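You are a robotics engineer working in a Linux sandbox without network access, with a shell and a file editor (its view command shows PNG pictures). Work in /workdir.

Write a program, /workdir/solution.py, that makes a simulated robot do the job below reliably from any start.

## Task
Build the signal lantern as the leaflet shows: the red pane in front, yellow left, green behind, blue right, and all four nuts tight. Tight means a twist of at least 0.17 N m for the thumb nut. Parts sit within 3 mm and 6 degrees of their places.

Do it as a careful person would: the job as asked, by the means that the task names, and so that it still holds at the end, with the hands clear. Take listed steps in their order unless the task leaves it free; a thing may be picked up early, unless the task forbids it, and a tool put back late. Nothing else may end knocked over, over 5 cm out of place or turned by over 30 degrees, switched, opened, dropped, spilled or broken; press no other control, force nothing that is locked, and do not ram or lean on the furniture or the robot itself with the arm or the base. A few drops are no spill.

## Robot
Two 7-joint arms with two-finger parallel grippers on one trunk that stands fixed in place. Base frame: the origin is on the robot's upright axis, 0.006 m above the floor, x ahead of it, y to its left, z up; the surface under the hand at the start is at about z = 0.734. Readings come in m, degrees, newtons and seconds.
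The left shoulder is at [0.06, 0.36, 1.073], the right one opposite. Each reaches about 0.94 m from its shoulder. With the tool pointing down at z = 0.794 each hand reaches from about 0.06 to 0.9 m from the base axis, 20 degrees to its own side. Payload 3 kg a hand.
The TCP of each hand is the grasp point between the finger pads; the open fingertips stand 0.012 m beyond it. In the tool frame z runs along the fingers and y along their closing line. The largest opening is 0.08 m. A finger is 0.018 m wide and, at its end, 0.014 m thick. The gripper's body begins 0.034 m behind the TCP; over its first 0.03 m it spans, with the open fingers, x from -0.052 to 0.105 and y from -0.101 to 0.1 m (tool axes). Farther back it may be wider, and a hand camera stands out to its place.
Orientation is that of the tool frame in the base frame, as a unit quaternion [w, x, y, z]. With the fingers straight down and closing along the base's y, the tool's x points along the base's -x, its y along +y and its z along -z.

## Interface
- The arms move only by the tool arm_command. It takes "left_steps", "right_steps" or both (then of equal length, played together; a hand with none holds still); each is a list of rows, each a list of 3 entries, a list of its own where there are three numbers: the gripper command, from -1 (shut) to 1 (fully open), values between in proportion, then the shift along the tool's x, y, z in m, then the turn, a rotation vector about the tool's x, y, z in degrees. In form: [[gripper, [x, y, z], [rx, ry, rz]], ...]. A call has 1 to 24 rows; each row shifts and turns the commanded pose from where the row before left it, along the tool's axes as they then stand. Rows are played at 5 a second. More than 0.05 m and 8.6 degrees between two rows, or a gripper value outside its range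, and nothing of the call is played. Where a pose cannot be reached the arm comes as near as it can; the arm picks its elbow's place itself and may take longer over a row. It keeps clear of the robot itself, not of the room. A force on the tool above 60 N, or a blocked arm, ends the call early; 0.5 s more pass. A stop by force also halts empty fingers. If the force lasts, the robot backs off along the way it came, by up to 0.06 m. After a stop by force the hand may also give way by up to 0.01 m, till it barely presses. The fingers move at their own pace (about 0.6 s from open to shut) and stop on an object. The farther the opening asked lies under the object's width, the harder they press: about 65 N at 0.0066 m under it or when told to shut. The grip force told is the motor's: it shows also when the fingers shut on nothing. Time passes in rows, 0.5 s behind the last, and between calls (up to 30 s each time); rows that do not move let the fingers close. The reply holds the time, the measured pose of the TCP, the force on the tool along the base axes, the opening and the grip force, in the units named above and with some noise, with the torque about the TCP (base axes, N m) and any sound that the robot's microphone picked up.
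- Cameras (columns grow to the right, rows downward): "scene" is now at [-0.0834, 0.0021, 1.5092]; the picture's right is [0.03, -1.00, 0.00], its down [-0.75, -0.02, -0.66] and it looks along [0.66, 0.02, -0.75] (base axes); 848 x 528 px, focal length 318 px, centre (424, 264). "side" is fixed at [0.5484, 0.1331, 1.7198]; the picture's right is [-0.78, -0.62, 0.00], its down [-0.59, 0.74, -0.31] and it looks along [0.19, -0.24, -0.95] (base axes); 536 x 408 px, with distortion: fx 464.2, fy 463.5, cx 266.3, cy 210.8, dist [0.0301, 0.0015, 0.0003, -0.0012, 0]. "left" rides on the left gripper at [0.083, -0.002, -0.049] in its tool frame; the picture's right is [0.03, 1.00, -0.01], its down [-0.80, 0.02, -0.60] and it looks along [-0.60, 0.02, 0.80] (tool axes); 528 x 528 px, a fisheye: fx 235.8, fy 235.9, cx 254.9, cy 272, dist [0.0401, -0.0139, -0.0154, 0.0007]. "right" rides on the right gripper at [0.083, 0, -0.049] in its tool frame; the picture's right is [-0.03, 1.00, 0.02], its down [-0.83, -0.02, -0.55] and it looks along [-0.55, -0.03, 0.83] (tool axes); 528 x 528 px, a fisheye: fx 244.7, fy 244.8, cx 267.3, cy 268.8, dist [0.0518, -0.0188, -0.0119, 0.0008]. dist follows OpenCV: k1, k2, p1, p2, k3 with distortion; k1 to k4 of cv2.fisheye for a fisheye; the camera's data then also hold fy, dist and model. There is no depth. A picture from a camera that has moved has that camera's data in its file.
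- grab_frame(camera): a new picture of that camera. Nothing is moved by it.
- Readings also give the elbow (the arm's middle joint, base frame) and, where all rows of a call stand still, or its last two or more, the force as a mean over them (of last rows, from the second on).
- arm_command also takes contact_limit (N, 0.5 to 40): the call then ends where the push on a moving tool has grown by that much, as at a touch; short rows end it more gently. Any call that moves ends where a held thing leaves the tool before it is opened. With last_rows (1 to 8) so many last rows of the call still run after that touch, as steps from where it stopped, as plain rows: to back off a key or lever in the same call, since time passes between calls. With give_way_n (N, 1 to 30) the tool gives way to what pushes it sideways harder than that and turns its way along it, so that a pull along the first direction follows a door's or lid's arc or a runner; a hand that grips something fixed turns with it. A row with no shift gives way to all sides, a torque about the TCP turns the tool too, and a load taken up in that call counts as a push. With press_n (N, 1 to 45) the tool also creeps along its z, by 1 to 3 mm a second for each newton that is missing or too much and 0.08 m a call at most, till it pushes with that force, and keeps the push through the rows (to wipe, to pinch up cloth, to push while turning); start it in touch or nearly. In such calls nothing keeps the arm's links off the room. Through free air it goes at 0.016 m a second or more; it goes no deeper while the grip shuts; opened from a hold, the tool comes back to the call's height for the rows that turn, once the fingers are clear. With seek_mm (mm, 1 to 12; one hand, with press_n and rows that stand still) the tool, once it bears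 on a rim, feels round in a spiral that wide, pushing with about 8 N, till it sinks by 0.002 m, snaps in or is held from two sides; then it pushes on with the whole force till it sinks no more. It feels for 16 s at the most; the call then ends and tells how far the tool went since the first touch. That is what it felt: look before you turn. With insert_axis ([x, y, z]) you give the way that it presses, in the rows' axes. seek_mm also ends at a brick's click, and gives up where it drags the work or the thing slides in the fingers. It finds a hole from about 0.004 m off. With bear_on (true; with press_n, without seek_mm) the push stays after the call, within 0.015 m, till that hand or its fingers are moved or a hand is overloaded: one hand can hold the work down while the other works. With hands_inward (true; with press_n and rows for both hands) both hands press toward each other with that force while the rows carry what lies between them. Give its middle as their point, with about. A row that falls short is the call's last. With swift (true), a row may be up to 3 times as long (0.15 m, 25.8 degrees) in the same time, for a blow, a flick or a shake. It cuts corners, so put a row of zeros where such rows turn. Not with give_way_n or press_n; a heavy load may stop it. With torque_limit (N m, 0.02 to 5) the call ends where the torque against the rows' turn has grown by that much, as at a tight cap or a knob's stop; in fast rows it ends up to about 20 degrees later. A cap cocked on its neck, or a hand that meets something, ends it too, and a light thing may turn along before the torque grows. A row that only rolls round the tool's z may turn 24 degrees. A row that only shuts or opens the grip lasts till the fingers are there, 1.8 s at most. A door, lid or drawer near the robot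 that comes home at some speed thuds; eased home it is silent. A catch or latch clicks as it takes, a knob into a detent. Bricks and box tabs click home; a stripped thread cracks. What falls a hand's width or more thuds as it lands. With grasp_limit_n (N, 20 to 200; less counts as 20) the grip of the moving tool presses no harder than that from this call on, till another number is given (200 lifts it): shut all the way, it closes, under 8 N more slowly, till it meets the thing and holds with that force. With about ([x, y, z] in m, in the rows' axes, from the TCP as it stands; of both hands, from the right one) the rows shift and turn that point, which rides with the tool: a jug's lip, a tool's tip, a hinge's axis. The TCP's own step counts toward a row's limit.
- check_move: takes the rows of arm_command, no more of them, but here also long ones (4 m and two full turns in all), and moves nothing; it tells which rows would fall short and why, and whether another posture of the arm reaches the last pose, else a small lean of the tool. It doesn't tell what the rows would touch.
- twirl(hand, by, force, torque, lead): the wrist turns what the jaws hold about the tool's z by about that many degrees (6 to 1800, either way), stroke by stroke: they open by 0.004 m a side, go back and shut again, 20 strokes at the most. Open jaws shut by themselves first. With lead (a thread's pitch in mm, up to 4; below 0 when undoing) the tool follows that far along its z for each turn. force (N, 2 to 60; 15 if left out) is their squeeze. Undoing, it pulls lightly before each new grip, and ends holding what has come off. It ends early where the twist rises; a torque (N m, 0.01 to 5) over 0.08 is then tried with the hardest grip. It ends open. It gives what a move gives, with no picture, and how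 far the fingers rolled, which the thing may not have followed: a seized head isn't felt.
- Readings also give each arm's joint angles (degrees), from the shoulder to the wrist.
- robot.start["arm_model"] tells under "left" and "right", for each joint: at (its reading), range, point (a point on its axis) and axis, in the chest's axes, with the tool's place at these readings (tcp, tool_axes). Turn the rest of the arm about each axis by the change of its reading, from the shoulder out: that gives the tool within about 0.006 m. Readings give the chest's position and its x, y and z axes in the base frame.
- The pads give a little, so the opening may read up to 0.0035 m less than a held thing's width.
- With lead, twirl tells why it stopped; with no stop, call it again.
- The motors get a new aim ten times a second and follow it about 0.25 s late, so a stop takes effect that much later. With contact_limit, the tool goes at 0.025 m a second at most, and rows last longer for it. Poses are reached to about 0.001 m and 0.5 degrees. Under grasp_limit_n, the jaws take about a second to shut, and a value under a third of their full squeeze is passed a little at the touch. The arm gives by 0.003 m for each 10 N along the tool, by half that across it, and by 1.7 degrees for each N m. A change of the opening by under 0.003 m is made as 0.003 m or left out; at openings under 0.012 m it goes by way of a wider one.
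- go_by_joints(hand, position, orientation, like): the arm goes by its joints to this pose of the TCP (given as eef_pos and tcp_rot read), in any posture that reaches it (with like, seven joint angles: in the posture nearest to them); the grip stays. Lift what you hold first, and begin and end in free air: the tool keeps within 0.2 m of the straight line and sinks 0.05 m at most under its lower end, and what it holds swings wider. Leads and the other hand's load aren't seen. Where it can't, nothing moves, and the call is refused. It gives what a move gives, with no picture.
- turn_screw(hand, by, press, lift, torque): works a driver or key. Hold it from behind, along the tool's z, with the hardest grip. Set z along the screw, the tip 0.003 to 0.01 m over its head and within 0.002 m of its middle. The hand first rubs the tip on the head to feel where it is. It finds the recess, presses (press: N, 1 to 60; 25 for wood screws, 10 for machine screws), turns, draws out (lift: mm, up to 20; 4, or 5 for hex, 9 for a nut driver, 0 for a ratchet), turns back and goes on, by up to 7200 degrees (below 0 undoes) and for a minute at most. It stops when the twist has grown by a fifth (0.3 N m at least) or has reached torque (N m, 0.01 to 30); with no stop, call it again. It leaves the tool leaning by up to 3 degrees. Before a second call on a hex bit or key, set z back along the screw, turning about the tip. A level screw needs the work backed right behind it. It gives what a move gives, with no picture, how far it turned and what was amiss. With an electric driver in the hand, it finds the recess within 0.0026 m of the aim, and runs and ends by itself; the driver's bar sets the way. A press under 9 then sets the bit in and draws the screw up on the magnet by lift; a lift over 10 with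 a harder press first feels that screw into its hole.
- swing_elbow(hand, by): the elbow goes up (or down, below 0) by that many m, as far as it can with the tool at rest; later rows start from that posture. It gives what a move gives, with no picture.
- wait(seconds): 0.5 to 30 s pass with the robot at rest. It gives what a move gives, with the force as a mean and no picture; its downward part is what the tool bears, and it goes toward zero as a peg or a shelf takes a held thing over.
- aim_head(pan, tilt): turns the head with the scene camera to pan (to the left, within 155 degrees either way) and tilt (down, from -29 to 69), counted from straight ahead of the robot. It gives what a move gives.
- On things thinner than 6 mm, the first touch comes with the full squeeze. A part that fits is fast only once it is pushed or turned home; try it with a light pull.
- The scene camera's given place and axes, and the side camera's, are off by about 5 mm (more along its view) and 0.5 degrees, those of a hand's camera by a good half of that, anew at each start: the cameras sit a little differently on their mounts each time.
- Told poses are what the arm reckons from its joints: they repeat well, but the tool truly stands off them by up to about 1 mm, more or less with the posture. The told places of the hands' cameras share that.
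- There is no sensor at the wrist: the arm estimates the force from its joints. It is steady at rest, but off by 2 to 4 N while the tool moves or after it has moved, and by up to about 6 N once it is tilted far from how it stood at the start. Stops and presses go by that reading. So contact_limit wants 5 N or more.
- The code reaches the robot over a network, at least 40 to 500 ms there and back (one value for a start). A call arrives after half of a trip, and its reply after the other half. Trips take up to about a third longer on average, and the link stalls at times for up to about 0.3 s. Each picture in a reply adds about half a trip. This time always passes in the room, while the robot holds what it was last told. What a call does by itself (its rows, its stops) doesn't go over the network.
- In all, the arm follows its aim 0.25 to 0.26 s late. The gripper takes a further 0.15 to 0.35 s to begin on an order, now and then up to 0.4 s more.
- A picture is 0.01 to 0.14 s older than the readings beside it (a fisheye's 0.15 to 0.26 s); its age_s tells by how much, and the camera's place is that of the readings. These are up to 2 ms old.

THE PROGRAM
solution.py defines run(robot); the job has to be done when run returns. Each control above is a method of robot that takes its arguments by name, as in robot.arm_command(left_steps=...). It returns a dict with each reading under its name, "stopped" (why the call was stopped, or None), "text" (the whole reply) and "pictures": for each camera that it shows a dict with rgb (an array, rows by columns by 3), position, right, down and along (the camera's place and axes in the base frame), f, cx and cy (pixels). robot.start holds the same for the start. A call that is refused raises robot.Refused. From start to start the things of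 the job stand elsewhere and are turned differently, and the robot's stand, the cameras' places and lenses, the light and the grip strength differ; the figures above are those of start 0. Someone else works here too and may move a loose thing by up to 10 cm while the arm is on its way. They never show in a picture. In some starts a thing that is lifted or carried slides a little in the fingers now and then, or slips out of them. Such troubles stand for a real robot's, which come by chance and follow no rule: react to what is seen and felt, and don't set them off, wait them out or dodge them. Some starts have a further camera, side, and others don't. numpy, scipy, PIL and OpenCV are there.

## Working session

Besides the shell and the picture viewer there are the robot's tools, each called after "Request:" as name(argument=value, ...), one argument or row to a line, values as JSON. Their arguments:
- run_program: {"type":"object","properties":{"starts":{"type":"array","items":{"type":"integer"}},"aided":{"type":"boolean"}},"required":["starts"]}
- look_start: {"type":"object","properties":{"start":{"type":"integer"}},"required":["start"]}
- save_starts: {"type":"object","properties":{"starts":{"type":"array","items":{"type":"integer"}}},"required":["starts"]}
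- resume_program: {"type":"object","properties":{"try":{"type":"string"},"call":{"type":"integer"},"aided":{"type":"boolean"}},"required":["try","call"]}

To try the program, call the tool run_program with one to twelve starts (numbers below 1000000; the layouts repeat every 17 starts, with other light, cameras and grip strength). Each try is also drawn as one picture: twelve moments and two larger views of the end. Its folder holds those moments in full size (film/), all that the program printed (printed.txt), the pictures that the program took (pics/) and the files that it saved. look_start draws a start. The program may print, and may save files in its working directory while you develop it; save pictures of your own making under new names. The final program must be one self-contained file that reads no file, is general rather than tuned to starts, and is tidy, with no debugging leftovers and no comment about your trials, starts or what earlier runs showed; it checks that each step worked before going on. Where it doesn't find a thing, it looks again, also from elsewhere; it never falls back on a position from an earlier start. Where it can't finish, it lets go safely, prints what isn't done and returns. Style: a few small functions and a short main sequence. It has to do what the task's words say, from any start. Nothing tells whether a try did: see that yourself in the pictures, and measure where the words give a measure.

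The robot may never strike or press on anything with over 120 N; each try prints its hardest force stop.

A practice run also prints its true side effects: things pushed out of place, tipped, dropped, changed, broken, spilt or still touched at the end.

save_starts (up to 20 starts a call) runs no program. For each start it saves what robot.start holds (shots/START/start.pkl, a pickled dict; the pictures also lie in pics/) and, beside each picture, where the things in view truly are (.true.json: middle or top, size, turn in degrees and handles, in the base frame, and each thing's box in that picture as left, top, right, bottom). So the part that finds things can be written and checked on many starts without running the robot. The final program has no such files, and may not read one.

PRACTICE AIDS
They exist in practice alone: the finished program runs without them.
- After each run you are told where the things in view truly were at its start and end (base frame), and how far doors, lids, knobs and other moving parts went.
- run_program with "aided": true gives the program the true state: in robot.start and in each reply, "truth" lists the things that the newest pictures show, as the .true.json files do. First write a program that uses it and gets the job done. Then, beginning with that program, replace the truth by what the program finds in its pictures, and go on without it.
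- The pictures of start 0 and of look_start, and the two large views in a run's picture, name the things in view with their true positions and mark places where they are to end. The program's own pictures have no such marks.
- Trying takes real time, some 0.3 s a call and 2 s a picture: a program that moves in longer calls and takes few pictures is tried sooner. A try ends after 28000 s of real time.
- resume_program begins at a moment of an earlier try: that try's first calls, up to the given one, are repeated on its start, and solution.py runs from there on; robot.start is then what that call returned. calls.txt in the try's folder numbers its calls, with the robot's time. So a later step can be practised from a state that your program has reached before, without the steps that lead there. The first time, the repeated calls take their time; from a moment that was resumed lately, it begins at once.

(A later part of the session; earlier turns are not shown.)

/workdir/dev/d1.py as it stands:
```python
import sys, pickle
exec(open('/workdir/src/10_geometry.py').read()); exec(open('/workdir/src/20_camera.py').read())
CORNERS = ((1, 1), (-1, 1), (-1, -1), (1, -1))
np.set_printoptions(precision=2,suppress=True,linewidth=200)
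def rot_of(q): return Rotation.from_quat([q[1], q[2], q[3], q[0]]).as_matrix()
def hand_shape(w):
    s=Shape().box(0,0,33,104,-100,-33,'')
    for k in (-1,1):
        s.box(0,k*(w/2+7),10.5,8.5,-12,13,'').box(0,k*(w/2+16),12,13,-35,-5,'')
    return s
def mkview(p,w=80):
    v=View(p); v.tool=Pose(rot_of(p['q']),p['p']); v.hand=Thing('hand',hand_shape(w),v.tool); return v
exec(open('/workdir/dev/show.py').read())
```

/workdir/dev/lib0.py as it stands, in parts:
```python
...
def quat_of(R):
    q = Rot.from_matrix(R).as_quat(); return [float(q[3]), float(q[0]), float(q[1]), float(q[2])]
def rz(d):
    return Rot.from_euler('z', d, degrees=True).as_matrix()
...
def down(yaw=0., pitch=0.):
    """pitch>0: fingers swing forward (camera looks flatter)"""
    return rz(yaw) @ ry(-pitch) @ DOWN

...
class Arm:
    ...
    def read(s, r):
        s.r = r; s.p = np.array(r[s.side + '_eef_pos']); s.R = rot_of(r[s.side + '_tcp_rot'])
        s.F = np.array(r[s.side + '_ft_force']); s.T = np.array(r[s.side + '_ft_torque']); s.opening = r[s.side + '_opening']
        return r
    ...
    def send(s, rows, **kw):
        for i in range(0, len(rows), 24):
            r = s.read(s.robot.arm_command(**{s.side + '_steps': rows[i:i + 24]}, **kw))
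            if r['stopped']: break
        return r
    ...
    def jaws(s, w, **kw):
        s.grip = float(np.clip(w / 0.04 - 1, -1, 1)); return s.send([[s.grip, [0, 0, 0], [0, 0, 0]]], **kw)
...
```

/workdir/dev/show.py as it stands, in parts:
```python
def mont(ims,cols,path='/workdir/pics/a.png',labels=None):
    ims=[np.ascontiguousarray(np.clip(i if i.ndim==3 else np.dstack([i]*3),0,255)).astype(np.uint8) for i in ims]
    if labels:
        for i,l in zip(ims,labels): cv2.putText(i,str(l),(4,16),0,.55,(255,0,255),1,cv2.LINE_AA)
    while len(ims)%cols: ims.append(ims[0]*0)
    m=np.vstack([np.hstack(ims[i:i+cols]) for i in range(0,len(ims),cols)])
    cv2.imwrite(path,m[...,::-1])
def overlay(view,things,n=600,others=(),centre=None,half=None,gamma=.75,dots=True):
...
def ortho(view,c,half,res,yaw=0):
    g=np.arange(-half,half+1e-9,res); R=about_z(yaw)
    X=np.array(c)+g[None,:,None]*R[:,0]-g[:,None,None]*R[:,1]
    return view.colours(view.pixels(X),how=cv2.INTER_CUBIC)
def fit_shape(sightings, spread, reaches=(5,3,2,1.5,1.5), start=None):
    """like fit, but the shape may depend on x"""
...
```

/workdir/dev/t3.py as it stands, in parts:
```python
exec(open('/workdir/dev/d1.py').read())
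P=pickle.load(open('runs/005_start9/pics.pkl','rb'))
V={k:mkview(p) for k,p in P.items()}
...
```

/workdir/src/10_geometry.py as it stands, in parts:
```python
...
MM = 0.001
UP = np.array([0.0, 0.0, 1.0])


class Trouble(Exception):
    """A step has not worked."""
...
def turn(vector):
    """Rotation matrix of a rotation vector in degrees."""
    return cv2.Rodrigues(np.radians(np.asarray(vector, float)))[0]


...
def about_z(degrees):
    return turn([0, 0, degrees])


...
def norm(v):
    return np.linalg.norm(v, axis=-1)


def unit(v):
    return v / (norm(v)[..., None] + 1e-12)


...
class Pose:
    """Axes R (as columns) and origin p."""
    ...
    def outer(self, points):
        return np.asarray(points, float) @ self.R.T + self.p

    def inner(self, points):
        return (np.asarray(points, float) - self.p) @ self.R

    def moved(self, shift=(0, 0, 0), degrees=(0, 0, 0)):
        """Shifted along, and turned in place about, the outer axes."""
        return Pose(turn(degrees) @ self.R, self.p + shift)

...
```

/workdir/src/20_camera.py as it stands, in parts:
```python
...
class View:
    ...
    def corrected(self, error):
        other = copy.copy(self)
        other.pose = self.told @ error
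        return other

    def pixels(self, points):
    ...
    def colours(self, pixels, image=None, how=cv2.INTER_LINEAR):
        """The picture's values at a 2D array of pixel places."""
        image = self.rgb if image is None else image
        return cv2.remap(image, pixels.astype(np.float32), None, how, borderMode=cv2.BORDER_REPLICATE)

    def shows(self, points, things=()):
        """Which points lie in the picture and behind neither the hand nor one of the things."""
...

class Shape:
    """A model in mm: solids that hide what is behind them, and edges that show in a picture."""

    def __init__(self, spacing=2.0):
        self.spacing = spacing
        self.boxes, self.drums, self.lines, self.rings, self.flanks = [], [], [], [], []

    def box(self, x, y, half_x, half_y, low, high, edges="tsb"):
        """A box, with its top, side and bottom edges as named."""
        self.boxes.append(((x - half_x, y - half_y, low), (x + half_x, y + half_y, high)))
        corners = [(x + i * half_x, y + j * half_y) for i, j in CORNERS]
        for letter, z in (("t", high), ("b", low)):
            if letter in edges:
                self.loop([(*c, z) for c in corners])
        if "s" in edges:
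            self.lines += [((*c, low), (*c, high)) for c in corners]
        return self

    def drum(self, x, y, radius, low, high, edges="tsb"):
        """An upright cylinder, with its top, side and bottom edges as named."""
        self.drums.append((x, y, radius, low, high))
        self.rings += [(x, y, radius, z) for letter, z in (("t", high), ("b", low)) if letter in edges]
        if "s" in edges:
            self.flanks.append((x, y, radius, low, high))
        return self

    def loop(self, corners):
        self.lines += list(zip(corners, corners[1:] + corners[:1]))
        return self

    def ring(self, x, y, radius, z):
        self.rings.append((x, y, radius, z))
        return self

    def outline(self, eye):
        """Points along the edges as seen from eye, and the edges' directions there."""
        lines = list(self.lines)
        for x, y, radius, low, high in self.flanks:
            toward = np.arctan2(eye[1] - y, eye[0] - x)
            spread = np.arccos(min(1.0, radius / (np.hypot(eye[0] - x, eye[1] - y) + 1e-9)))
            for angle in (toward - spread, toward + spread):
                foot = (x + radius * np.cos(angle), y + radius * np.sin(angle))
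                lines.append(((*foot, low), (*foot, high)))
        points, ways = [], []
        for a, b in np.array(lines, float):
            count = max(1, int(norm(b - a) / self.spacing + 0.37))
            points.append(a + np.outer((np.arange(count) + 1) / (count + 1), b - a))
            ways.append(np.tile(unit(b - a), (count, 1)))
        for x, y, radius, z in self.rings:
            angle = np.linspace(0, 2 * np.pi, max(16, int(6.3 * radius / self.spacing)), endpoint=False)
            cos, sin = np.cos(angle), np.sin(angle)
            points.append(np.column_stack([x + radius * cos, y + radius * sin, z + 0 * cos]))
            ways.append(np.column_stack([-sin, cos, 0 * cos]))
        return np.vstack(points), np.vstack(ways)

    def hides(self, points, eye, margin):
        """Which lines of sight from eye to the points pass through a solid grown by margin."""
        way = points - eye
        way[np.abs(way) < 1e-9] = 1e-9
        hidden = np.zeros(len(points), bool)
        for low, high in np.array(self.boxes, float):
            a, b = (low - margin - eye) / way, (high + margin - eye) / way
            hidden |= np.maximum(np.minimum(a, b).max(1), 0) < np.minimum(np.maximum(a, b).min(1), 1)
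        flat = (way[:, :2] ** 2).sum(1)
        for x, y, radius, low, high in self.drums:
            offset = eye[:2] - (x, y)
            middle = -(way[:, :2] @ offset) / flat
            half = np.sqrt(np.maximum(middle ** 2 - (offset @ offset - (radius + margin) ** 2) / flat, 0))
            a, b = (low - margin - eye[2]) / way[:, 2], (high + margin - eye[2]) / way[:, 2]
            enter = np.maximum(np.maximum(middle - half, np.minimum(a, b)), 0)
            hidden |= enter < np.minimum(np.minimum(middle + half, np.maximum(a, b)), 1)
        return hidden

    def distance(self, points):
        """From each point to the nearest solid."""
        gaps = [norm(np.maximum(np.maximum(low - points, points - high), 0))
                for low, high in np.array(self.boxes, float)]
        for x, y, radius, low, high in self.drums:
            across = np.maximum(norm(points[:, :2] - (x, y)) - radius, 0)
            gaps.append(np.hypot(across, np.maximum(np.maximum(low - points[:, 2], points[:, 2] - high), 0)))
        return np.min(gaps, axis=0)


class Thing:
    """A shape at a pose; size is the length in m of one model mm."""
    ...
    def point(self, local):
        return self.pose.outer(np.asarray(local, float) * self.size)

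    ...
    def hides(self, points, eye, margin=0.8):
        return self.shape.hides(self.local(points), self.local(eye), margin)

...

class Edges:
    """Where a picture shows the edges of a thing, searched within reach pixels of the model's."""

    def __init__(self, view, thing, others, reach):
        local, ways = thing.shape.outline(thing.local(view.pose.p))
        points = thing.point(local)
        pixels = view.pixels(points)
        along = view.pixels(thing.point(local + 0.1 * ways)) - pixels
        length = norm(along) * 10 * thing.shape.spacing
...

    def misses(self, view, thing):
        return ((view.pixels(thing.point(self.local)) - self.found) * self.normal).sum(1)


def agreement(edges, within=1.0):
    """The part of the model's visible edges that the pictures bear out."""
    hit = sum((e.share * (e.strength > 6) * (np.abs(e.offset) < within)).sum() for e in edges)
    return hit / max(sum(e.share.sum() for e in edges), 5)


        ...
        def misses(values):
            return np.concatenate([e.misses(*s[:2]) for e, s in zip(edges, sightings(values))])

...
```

View /workdir/pics/a.png

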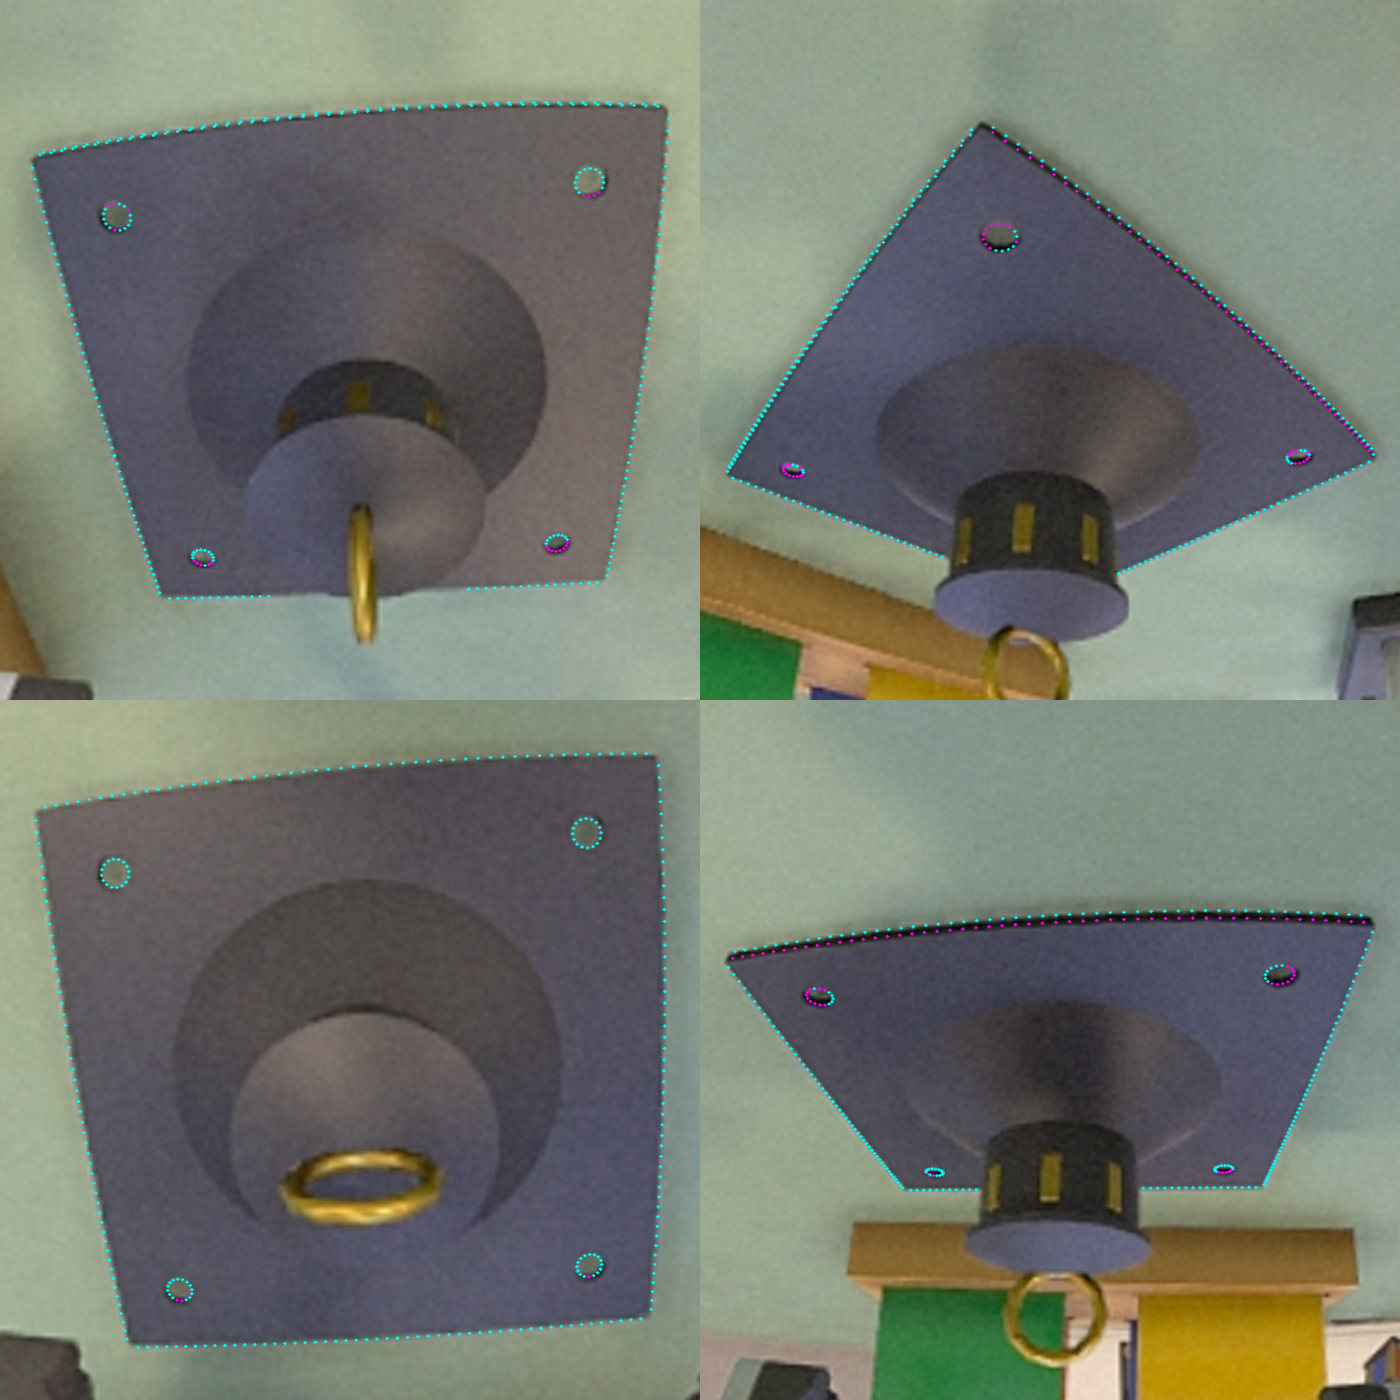

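```bash
cd /workdir; cat dev/lib0.py > solution.py; cat >> solution.py <<'E'

CAM = np.array([0.093, 0, -0.05])
Z = [0, 0, 0]
def run(robot):
    L, R = Arm(robot, 'left'), Arm(robot, 'right')
    pics = {}
    np.set_printoptions(precision=2, suppress=True)
    def err(a, p, Rt): return np.r_[(a.p - p) * 1000, np.degrees(Rot.from_matrix(a.R @ Rt.T).as_rotvec())]
    def snap(a, name):
        r = robot.grab_frame(camera=a.side); o = R if a is L else L
        pics[name] = dict(r['pictures'][a.side], p=a.p, q=quat_of(a.R), side=a.side, op=o.p, oq=quat_of(o.R), w=a.opening)
    def go(a, p, Rt): a.send(a.rows(np.array(p), Rt) + [[a.grip, Z, Z]] * 2)
    def look(a, name, target, dist, yaw, ang):
        Rt = down(yaw, ang - 35)
        v = rz(yaw) @ np.array([np.sin(np.radians(ang)), 0, -np.cos(np.radians(ang))])
        go(a, np.array(target) - dist * v - Rt @ CAM, Rt); snap(a, name)
    rng = np.random.default_rng(0)
    p = R.p.copy()
    pats = {'diag3': [[.003, .003, -.003], [-.003, -.003, .003]],
            'diag3wait': [[.003, .003, -.003], Z, Z, [-.003, -.003, .003]],
            'diag10': [[.01, .01, -.01], Z, [-.01, -.01, .01]],
            'slow': [[.003, .003, -.003], Z] + [[-.0005, -.0005, .0005]] * 6,
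            'up20': [[0, 0, -.02], Z, [0, 0, .02]],
            'decay': [[.002, .002, 0], [-.0036, -.0036, 0], [.0028, .0028, 0], [-.0021, -.0021, 0], [.0015, .0015, 0], [-.001, -.001, 0], [.0004, .0004, 0]]}
    for name, pat in pats.items():
        E = []
        for i in range(8):
            d = rng.uniform(-.0006, .0006, 3); p = p + down() @ d
            rows = [[1, list(q), Z] for q in pat]; rows[0][1] = list(np.array(rows[0][1]) + d)
            R.send(rows + [[1, Z, Z]] * 2); E.append(err(R, p, down()))
        E = np.array(E); print(name, E.mean(0), E.std(0))
    for i, (yaw, ang, d) in enumerate([(0, 35, .13), (-45, 45, .13), (60, 25, .13)]):
        look(L, 'post%d' % i, [0.80, 0.258, 0.85], d, yaw, ang)
    for i, (yaw, ang, d) in enumerate([(0, 35, .18), (-90, 45, .2)]):
        look(L, 'cand%d' % i, [0.732, 0.075, 0.79], d, yaw, ang)
    go(L, [.573, .371, .9], down(-90))
    for i, (yaw, ang, d) in enumerate([(-90, 35, .11), (-90, 58, .125), (0, 45, .11), (0, 15, .12)]):
        look(L, 'nut%d' % i, [0.573, 0.371, 0.75], d, yaw, ang)
    go(L, [.45, .371, 1.0], down(0))
    go(R, [.45, -.2, 1.0], down(0))
    look(L, 'hand0', [.42, -.2, 1.03], .25, -90, 80)
    R.jaws(0.02); go(R, [.45, -.17, 1.0], down(-90)); snap(L, 'hand1')
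    go(R, [.45, -.2, 1.0], down(90)); snap(L, 'hand2')
    pickle.dump(pics, open('pics.pkl', 'wb'))
E
```

```text
(no output)
```

Request:
run_program(
  starts=[9],
  aided=true,
)

```text
start 9: the program ran to its end; ended at 145 s after 77 calls; force stops 0; side effects: none; picture: runs/006_start9/film.png
truly, at the start (base frame, m): lantern base middle [0.541, 0.04, 0.81], turned -112.0 degrees; lantern candle middle [0.732, 0.075, 0.77], turned -8.0 degrees; corner post middle [0.794, 0.342, 0.802], turned -78.0 degrees; corner post middle [0.8, 0.286, 0.802], turned -172.0 degrees; corner post middle [0.805, 0.23, 0.802], turned 96.0 degrees; corner post middle [0.81, 0.174, 0.802], turned -78.0 degrees; blue pane middle [0.803, -0.12, 0.801], turned 93.0 degrees; red pane middle [0.81, -0.238, 0.801], turned 93.0 degrees; green pane middle [0.749, -0.242, 0.801], turned 93.0 degrees; yellow pane middle [0.742, -0.124, 0.801], turned 93.0 degrees; lantern roof middle [0.611, -0.204, 0.78], turned 96.0 degrees; thumb nut middle [0.618, 0.224, 0.75], turned 40.0 degrees; thumb nut middle [0.602, 0.172, 0.75], turned -87.0 degrees; thumb nut middle [0.682, 0.279, 0.75], turned -2.0 degrees; thumb nut middle [0.573, 0.371, 0.75], turned -60.0 degrees; pane rack middle [0.776, -0.181, 0.755], turned -87.0 degrees
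truly, at the end (base frame, m): lantern base middle [0.541, 0.04, 0.81], turned -112.0 degrees; lantern candle middle [0.732, 0.075, 0.77], turned -8.0 degrees; corner post middle [0.794, 0.342, 0.802], turned -78.0 degrees; corner post middle [0.8, 0.286, 0.802], turned -172.0 degrees; corner post middle [0.805, 0.23, 0.802], turned 96.0 degrees; corner post middle [0.81, 0.174, 0.802], turned -78.0 degrees; blue pane middle [0.803, -0.12, 0.801], turned 93.0 degrees; red pane middle [0.81, -0.238, 0.801], turned 93.0 degrees; green pane middle [0.749, -0.242, 0.801], turned 93.0 degrees; yellow pane middle [0.742, -0.124, 0.801], turned 93.0 degrees; lantern roof middle [0.611, -0.204, 0.78], turned 96.0 degrees; thumb nut middle [0.618, 0.224, 0.75], turned 40.0 degrees; thumb nut middle [0.602, 0.172, 0.75], turned -87.0 degrees; thumb nut middle [0.682, 0.279, 0.75], turned -2.0 degrees; thumb nut middle [0.619, 0.392, 0.75], turned -61.0 degrees; pane rack middle [0.776, -0.181, 0.755], turned -87.0 degrees
diag3 [ 0.22  0.27  0.06  0.    0.   -0.11] [0.23 0.19 0.16 0.   0.   0.  ]
diag3wait [ 0.41  0.29  0.14  0.    0.   -0.11] [0.24 0.18 0.21 0.   0.   0.  ]
diag10 [ 0.4   0.2   0.24  0.    0.   -0.11] [0.31 0.26 0.27 0.   0.   0.  ]
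slow [-0.03  0.52  0.49  0.    0.   -0.11] [0.31 0.25 0.15 0.   0.   0.  ]
up20 [ 0.36  0.47  0.41  0.    0.   -0.11] [0.12 0.22 0.17 0.   0.   0.  ]
decay [ 0.51  0.35  0.33  0.    0.   -0.11] [0.26 0.14 0.25 0.   0.   0.  ]
```

```bash
cd /workdir; cat > dev/t4.py <<'E'
exec(open('/workdir/dev/d1.py').read()); GAMMA=1.6
P=pickle.load(open('runs/006_start9/pics.pkl','rb'))
c=np.array([ 0.09,-1.62,-3.43,0.03,-0.05,-0.05]); e=Pose(turn(c[3:]),c[:3]*MM)
V={k:mkview(p).corrected(e) for k,p in P.items()}
ims=[]
for k,ax in (('hand0',0),('hand1',1)):
    T=Pose(rot_of(P[k]['oq']),P[k]['op']); g=np.arange(-140,140.1,.4); h=np.arange(-250,30.1,.4)
    X=np.zeros((len(h),len(g),3)); X[...,ax]=g[None]; X[...,2]=h[:,None]
    im=V[k].colours(V[k].pixels(T.outer(X*MM)),how=cv2.INTER_CUBIC).copy()
    im[25::50,::4]=(255,0,0); im[::4,::50]=(255,0,0); im[625]=(255,255,0); im[:,350]=(255,255,0); ims.append(im)
    print(T.inner(V[k].pose.p))
ims+=[overlay(V['nut1'],[],701,centre=(.619,.392,.75),half=45),ortho(V['post0'],[.8,.286,.742+.107*1.065],.0175*1.065,.00005*1.065,-172)]
ims[3][::4,10::20]=255;ims[3][10::20,::4]=255
mont(ims,2)
E
python3 dev/t4.py
```

```text
[ 0.03  0.25 -0.07]
[ 0.22 -0.03 -0.07]
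```

View /workdir/pics/a.png

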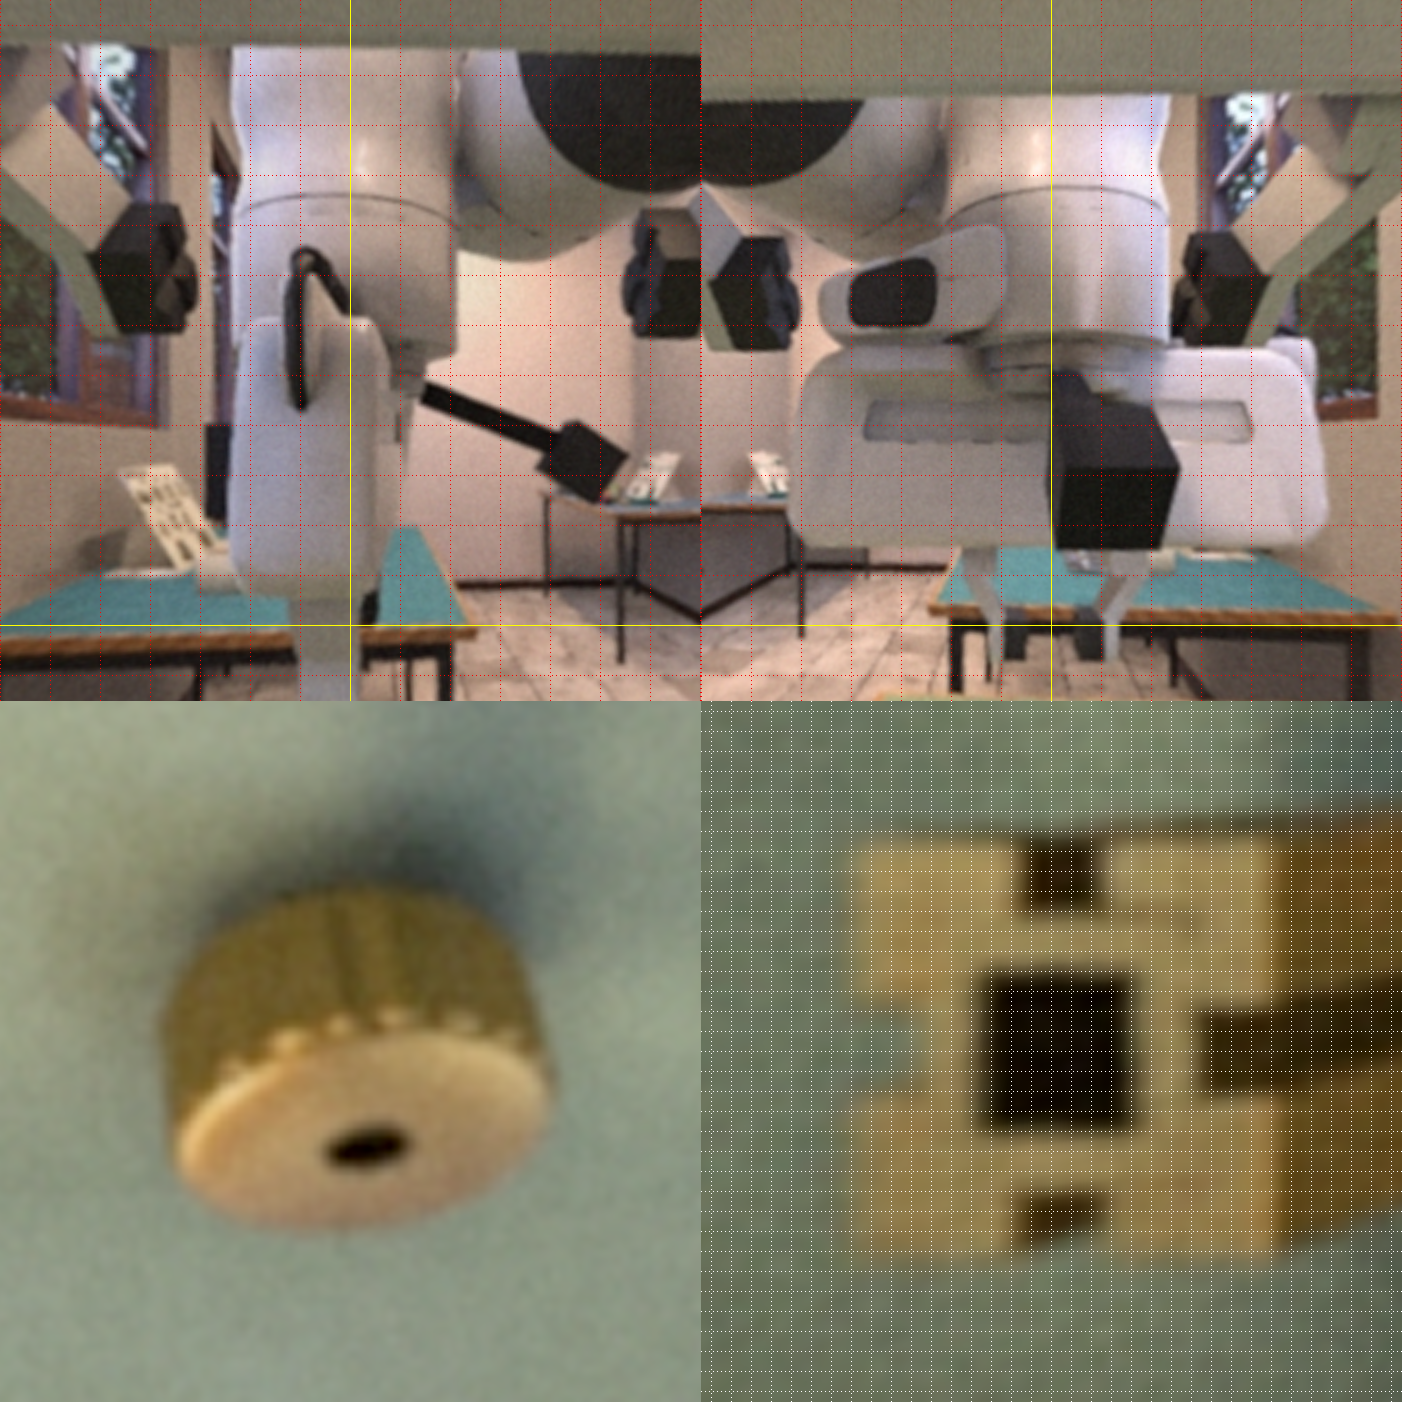

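```bash
cd /workdir; python3 - <<'E'
s=open('src/20_camera.py').read()
a=s.index('class Shape:'); b=s.index('    def hides(self, points, eye, margin):')
s=s[:a]+'''class Shape:
    """A model in mm: solids that hide what is behind them, and edges that show in a picture.

    An edge's tone is the way in which the logarithm of the colour changes toward its inner side.
    Solids without a tone have no edges.
    """

    def __init__(self, spacing=2.0):
        self.spacing = spacing
        self.boxes, self.drums, self.flanks = [], [], []
        self.samples = np.zeros((0, 6, 3))  # place, direction, inward, tone and the two faces' normals

    def _add(self, *columns):
        self.samples = np.concatenate([self.samples, np.stack(np.broadcast_arrays(*columns), 1)])

    def _between(self, a, b):
        count = max(1, int(norm(b - a) / self.spacing + 0.37))
        return a + np.outer((np.arange(count) + 1) / (count + 1), b - a)

    def _round(self, radius):
        angle = np.linspace(0, 2 * np.pi, max(16, int(6.3 * radius / self.spacing)), endpoint=False)
        return np.column_stack([np.cos(angle), np.sin(angle), 0 * angle])

    def box(self, x, y, half_x, half_y, low, high, tone=None, along=(0, 1, 2), trim=0.0):
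        middle, half = np.array([x, y, (low + high) / 2]), np.array([half_x, half_y, (high - low) / 2])
        self.boxes.append((middle - half, middle + half))
        for axis, (i, j) in itertools.product(along if tone is not None else (), CORNERS):
            way, first, second = np.roll(np.eye(3), -axis, 0) * [[1], [i], [j]]
            centre, arm = middle + (first + second) * half, way * (half[axis] - trim)
            self._add(self._between(centre - arm, centre + arm), way, -first - second, tone, first, second)
        return self

    def drum(self, x, y, radius, low, high, tone=None, ends=(-1, 1)):
        self.drums.append((x, y, radius, low, high))
        if tone is not None:
            self.flanks.append((self._between(np.array([x, y, low]), np.array([x, y, high])), radius, tone))
            self.rims(x, y, radius, low, high, tone, ends)
        return self

    def rims(self, x, y, radius, low, high, tone, ends=(-1, 1), wall=1):
        """The rims of a drum or, with wall = -1, of a hole."""
        out = self._round(radius)
        for end in ends:
            places = np.array([x, y, high if end > 0 else low]) + radius * out
            self._add(places, np.cross(UP, out), -end * UP - wall * out, tone, end * UP, wall * out)
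        return self

    def spot(self, radius, z, tone):
        """A round mark about the axis."""
        out = self._round(radius)
        self._add(z * UP + radius * out, np.cross(UP, out), -out, tone, UP, -UP)
        return self

    def patch(self, x, y, half_x, half_y, z, tone, sides=((1, 0), (0, 1), (-1, 0), (0, -1))):
        """A square mark."""
        half = np.array([half_x, half_y, 0])
        for i, j in sides:
            out, way = np.array([i, j, 0.0]), np.array([-j, i, 0.0])
            centre = np.array([x, y, z]) + out * half
            self._add(self._between(centre - way * half, centre + way * half), way, -out, tone, UP, -UP)
        return self

    def outline(self, eye):
        """Place, direction, inward and tone of the samples that are outlines or marks from eye."""
        facing = np.einsum("nfk,nk->nf", self.samples[:, 4:], eye - self.samples[:, 0]) > 0
        parts = [self.samples[facing[:, 0] != facing[:, 1], :4]]
        for axis, radius, tone in self.flanks:
            offset = (eye - axis[0])[:2]
            spread = np.arccos(min(1.0, radius / (norm(offset) + 1e-9)))
            for angle in np.arctan2(offset[1], offset[0]) + np.array([-spread, spread]):
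                out = np.array([np.cos(angle), np.sin(angle), 0])
                parts.append(np.stack(np.broadcast_arrays(axis + radius * out, UP, -out, tone), 1))
        return np.concatenate(parts).transpose(1, 0, 2)

'''+s[b:]
a=s.index('class Edges:'); b=s.index('    def misses(self, view, thing):')
s=s[:a]+'''class Outline:
    """The samples of a thing's edges that a view can show, with their inward normals in the picture."""

    def __init__(self, view, thing, others):
        local, ways, inward, tone = thing.shape.outline(thing.local(view.pose.p))
        points = thing.point(local)
        pixels = view.pixels(points)
        along = view.pixels(thing.point(local + 0.1 * ways)) - pixels
        normal = unit(along[:, ::-1] * (1, -1))
        normal[((view.pixels(thing.point(local + 0.1 * inward)) - pixels) * normal).sum(1) < 0] *= -1
        length = norm(along) * 10 * thing.shape.spacing
        own = ~thing.hides(points, view.pose.p, -0.05) & (length > 0.2)
        keep = own & view.shows(points, others)
        self.local, self.pixels, self.normal, self.tone = local[keep], pixels[keep], normal[keep], tone[keep]
        self.share = np.minimum(length[keep] / 3, 1)
        self.visible = keep.sum() / max(own.sum(), 1)


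class Edges(Outline):
    """Where the picture shows those edges, searched within reach pixels of the model's."""

    def __init__(self, view, thing, others, reach):
        super().__init__(view, thing, others)
        self.offset, self.strength = self._search(view, reach) if len(self.local) else np.zeros((2, 0))
        self.found = self.pixels + self.offset[:, None] * self.normal
        self.weight = self.share * np.clip((self.strength - 3) / 15, 0, 1)

    def _search(self, view, reach):
        steps = np.arange(-reach - 3, reach + 3.1, 0.5)
        places = self.pixels[:, None] + steps[None, :, None] * self.normal[:, None]
        along = self.normal[:, None, ::-1] * (1, -1)
        profile = np.maximum(sum(view.colours(places + k * along, how=cv2.INTER_CUBIC) for k in (-1, 0, 1)) / 3, 0)
        change = ndimage.gaussian_filter1d(np.log(profile + 10), 1.5, axis=1, order=1)
        level = profile.mean(axis=(1, 2), keepdims=True) + 10
        light = level / GAMMA * (profile / level) ** GAMMA  # a lens blurs light, not grey values
        slope = 2 * norm(ndimage.gaussian_filter1d(light, 1.2, axis=1, order=1))
        peak = (slope >= np.roll(slope, 1, 1)) & (slope > np.roll(slope, -1, 1)) & (np.abs(steps) <= reach)
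        peak &= (change * self.tone[:, None]).sum(2) >= 0
        best = np.argmax(peak * slope * np.exp(-(steps / reach) ** 2), axis=1).clip(1, len(steps) - 2)
        rows = np.arange(len(best))
        before, top, after = (slope[rows, best + k] for k in (-1, 0, 1))
        between = 0.5 * (after - before) / np.maximum(2 * top - before - after, 1e-6)
        return steps[best] + 0.5 * between.clip(-1, 1), top * peak[rows, best]

'''+s[b:]
open('src/20_camera.py','w').write(s)
s=open('src/10_geometry.py').read()
s=s.replace("UP = np.array([0.0, 0.0, 1.0])\n","UP = np.array([0.0, 0.0, 1.0])\nCORNERS = ((1, 1), (-1, 1), (-1, -1), (1, -1))\nGAMMA = 1.6\n")
open('src/10_geometry.py','w').write(s)
s=open('dev/d1.py').read().replace(",'')",")")
open('dev/d1.py','w').write(s)
E
cat > dev/t5.py <<'E'
exec(open('/workdir/dev/d1.py').read())
DARK=np.array([-.3,-.5,-.2]); BRASS=np.array([.7,.3,-1]); WAX=np.array([1,-.6,0]); ANY=np.zeros(3)
P={**pickle.load(open('runs/005_start9/pics.pkl','rb')),**pickle.load(open('runs/006_start9/pics.pkl','rb'))}
V={k:mkview(p) for k,p in P.items()}
g0=dict(H=13,a=48,w=3.7,rs=2.5,zt=127.7,ro=24.2,ri=21.3,zring=26.5,lx=27.5,ly0=52,lo=2)
def base(H,a,w,rs,zt,ro,ri,zring,lx,ly0,lo):
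    s=Shape(2.5).box(0,0,63.5,63.5,lo,H,DARK,(0,1),2)
    for i,j in CORNERS: s.box(i*a,j*a,w,w,H,110,ANY,(2,)).drum(i*a,j*a,rs,117,zt)
    return s.spot(ro,zring,-DARK).spot(ri,zring,DARK).patch(0,-ly0-5,lx,5,H,-DARK,((1,0),(0,1),(-1,0)))
p0=Pose(about_z(-112),[.541,.040,.742]); cal={}
def G(g0,x): return {k:v+d for (k,v),d in zip(g0.items(),x)}
def pr(g): return {k:round(float(v),2) for k,v in g.items()}
for side in 'rl':
  for free in (1,1e-3):
    vs=[v for k,v in V.items() if k.startswith(side+'base')]
    def S(x):
        t=Thing('b',base(**G(g0,x[11:])),p0.moved(x[:3]*MM,[0,0,x[3]]),(135.3+x[4])/127*MM)
        return [(v.corrected(Pose(turn(x[8:11]),x[5:8]*MM)),t,[]) for v in vs]
    x,E=fit_shape(S,[5,5,5,3,3, 5,5,5,1,1,1]+[free]*len(g0),(5,3,2,1.5,1.5))
    print(side,x[:5],'cam',x[5:11],pr(G(g0,x[11:])),agreement(E,.4)); cal[side]=Pose(turn(x[8:11]),x[5:8]*MM)
V={k:v.corrected(cal[P[k]['side'][0]]) for k,v in V.items()}
size=135.5/127*MM; z0=.7424; ims=[]
def measure(f,g0,keys,poses,sp=[3,3,.001,.001,.001,5],oth=[],show=2):
    n=len(poses)
    def S(x):
        sh=f(**G(g0,x[6*n:])); ts=[Thing('t',sh,p.moved(x[6*i:6*i+3]*MM,x[6*i+3:6*i+6]),size) for i,p in enumerate(poses)]
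        return [(V[k],t,[o for o in ts if o is not t]+oth) for k in keys for t in ts]
    x,E=fit_shape(S,sp*n+[1]*len(g0),(5,3,2,1.5,1.5)); print(keys[0],x[:6*n].reshape(n,6),pr(G(g0,x[6*n:])),agreement(E,.4),agreement(E))
    ts=[s[1] for s in S(x)[:n]]
    ims.extend(overlay(V[k],ts,460,oth) for k in keys[:show]); return ts
at=lambda x,y,z,yaw: Pose(about_z(yaw),[x,y,z0+z*size])
measure(lambda r,h: Shape().drum(0,0,r,0,h,WAX),dict(r=19.2,h=46),['cand0','cand1','lbase6','rbase4','rbase6','rbase7'],[at(.732,.075,0,0)],show=1)
measure(lambda r,h,lo,rh,zh: Shape(1).drum(0,0,r,lo,h,BRASS).spot(rh,zh,DARK),dict(r=11,h=12.5,lo=.5,rh=2.4,zh=14),['nut1','nut3','nut0','nut2'],[at(.619,.392,0,0)])
r1=measure(lambda a,b,h: Shape(4).box(0,0,a,b,0,h,np.array([1,-.5,-.5]),(0,1),2),dict(a=103.7,b=27,h=23),['post0','post1','post2'],[at(.802,.258,0,-84)],show=0)
measure(lambda a,h,b: Shape(2).box(0,0,a,a,0,h,BRASS).patch(0,0,b,b,h,DARK),dict(a=10.5,h=101,b=4),['post1','post0','post2'],[at(.794,.342,6,-78),at(.8,.286,6,-172),at(.805,.23,6,96),at(.81,.174,6,-78)],oth=r1,show=1)
r2=measure(lambda a,b,h: Shape(4).box(0,0,a,b,0,h,np.array([1,-.5,-.5]),(0,1),2),dict(a=107.7,b=46.2,h=25),['pane0','pane1','pane2'],[at(.776,-.181,0,-87)],show=0)
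measure(lambda a,b,h: Shape(2).box(0,0,a,b,0,h,ANY,(0,2),3),dict(a=40.4,b=1.5,h=99),['pane0','pane1','pane2'],[at(.803,-.12,6,93),at(.81,-.238,6,93),at(.749,-.242,6,93),at(.742,-.124,6,93)],[3,3,.001,2,2,3],oth=r2,show=3)
T=Thing('r',None,at(.6115,-.2038,0,96.5),size); g=np.linspace(-46,45.8,460); X=np.zeros((460,460,3)); X[...,0]=g[None]; X[...,2]=(80-(g+46))[:,None]
im=V['roof3'].colours(V['roof3'].pixels(T.point(X)),how=cv2.INTER_CUBIC)*1.5; im[::50,::3]=255; im[::3,30::50]=255; ims.append(im); print(T.local(V['roof3'].pose.p))
ims.append(overlay(V['pane1'],[],460,centre=(.747,-.2,.853),half=20))
mont(ims,3)
E
python3 dev/t5.py
```

```text
r [ 0.31  0.43  0.57 -0.19 -0.35] cam [ 0.68  1.08  1.15 -0.13 -0.02  0.18] {'H': 13.34, 'a': 48.21, 'w': 3.73, 'rs': 2.5, 'zt': 127.7, 'ro': 24.09, 'ri': 21.54, 'zring': 26.47, 'lx': 27.14, 'ly0': 52.36, 'lo': 1.71} 0.7860363189851284
r [ 0.3   0.44  0.13 -0.17  0.48] cam [ 0.6   1.74  0.51  0.03 -0.02  0.14] {'H': 13.0, 'a': 48.0, 'w': 3.7, 'rs': 2.5, 'zt': 127.7, 'ro': 24.2, 'ri': 21.3, 'zring': 26.5, 'lx': 27.5, 'ly0': 52.0, 'lo': 2.0} 0.7512481873023813
l [ 0.24  0.64  1.15 -0.08 -1.21] cam [ 0.23 -1.57 -2.39 -0.05 -0.09  0.08] {'H': 13.29, 'a': 48.21, 'w': 3.68, 'rs': 2.5, 'zt': 127.7, 'ro': 24.34, 'ri': 21.24, 'zring': 26.44, 'lx': 27.15, 'ly0': 51.97, 'lo': 1.82} 0.7574285906850474
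l [ 0.23  0.64  0.59 -0.04 -0.17] cam [ 0.16 -1.02 -3.54  0.14 -0.06  0.05] {'H': 13.0, 'a': 48.0, 'w': 3.7, 'rs': 2.5, 'zt': 127.7, 'ro': 24.2, 'ri': 21.3, 'zring': 26.5, 'lx': 27.5, 'ly0': 52.0, 'lo': 2.0} 0.7444979604149767
cand0 [[ 0.68 -0.35  0.   -0.   -0.    0.  ]] {'r': 19.13, 'h': 50.38} 0.4551552903570493 0.8288011032857854
nut1 [[ 0.06  0.12  0.    0.   -0.    0.  ]] {'r': 11.53, 'h': 13.54, 'lo': -0.06, 'rh': 2.6, 'zh': 14.56} 0.3642321143257512 0.6387278563137762
post0 [[ 0.78  0.23 -0.   -0.   -0.   -0.33]] {'a': 103.54, 'b': 26.52, 'h': 22.55} 0.39160519811675015 0.5715284478069131
post1 [[ 0.34  0.01  0.    0.    0.    0.54]
 [-0.16 -0.16  0.    0.    0.   -0.02]
 [ 0.41 -0.   -0.   -0.    0.    0.4 ]
 [ 0.93  0.3  -0.   -0.    0.    0.14]] {'a': 10.33, 'h': 100.68, 'b': 4.11} 0.647868400039177 0.824402951002415
pane0 [[ 0.85  1.01 -0.   -0.    0.    0.51]] {'a': 107.25, 'b': 45.26, 'h': 24.29} 0.3284635758065788 0.45436138952710353
pane0 [[ 0.71  0.9   0.    0.16 -0.09  0.36]
 [ 0.59 -0.57 -0.   -0.16 -0.03  0.34]
 [-0.06  0.11  0.   -0.02 -0.01  0.33]
 [-0.15  0.93  0.    0.01  0.08  0.35]] {'a': 40.35, 'b': 1.37, 'h': 98.77} 0.9152710938014654 0.9799361712970175
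[ 16.57 152.51  90.08]
```

View /workdir/pics/a.png

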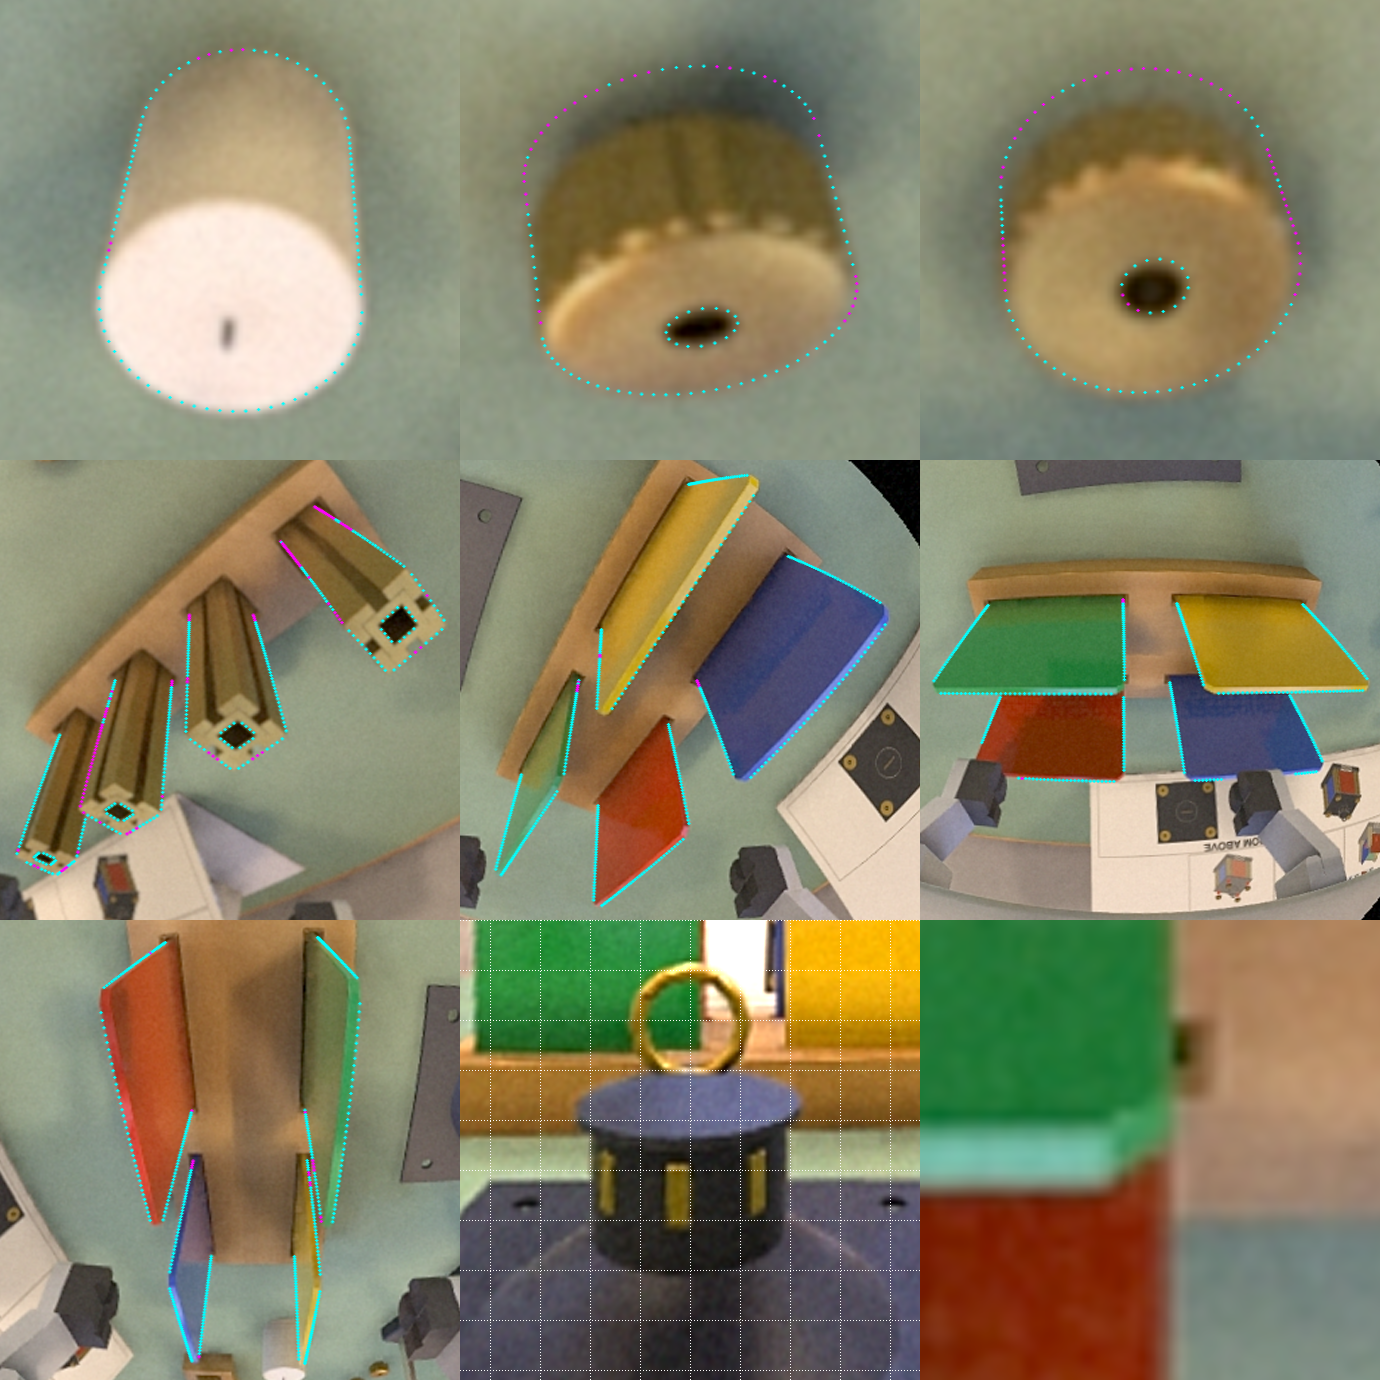

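```bash
cd /workdir; cat dev/lib0.py > solution.py; cat >> solution.py <<'E'
Z = [0, 0, 0]
def run(robot):
    L, R = Arm(robot, 'left'), Arm(robot, 'right')
    pics = {}
    def snap(a, name):
        r = robot.grab_frame(camera=a.side)
        pics[name] = dict(r['pictures'][a.side], p=a.p, q=quat_of(a.R), side=a.side, truth=r['truth'])
    def go(a, p, Rt): a.send(a.rows(np.array(p), Rt, .048) + [[a.grip, Z, Z]] * 2)
    for a, s in ((L, 1), (R, -1)):
        go(a, [.66, s * .15, 1.04], down(0, -12)); snap(a, a.side + '0')
        go(a, [.62, s * .33, 1.04], down(0, -12)); snap(a, a.side + '1')
        go(a, [.42, s * .58, 1.04], down())
    pics['scene'] = robot.grab_frame(camera='scene')['pictures']['scene']
    pickle.dump(pics, open('pics.pkl', 'wb'))
E
```

```text
(no output)
```

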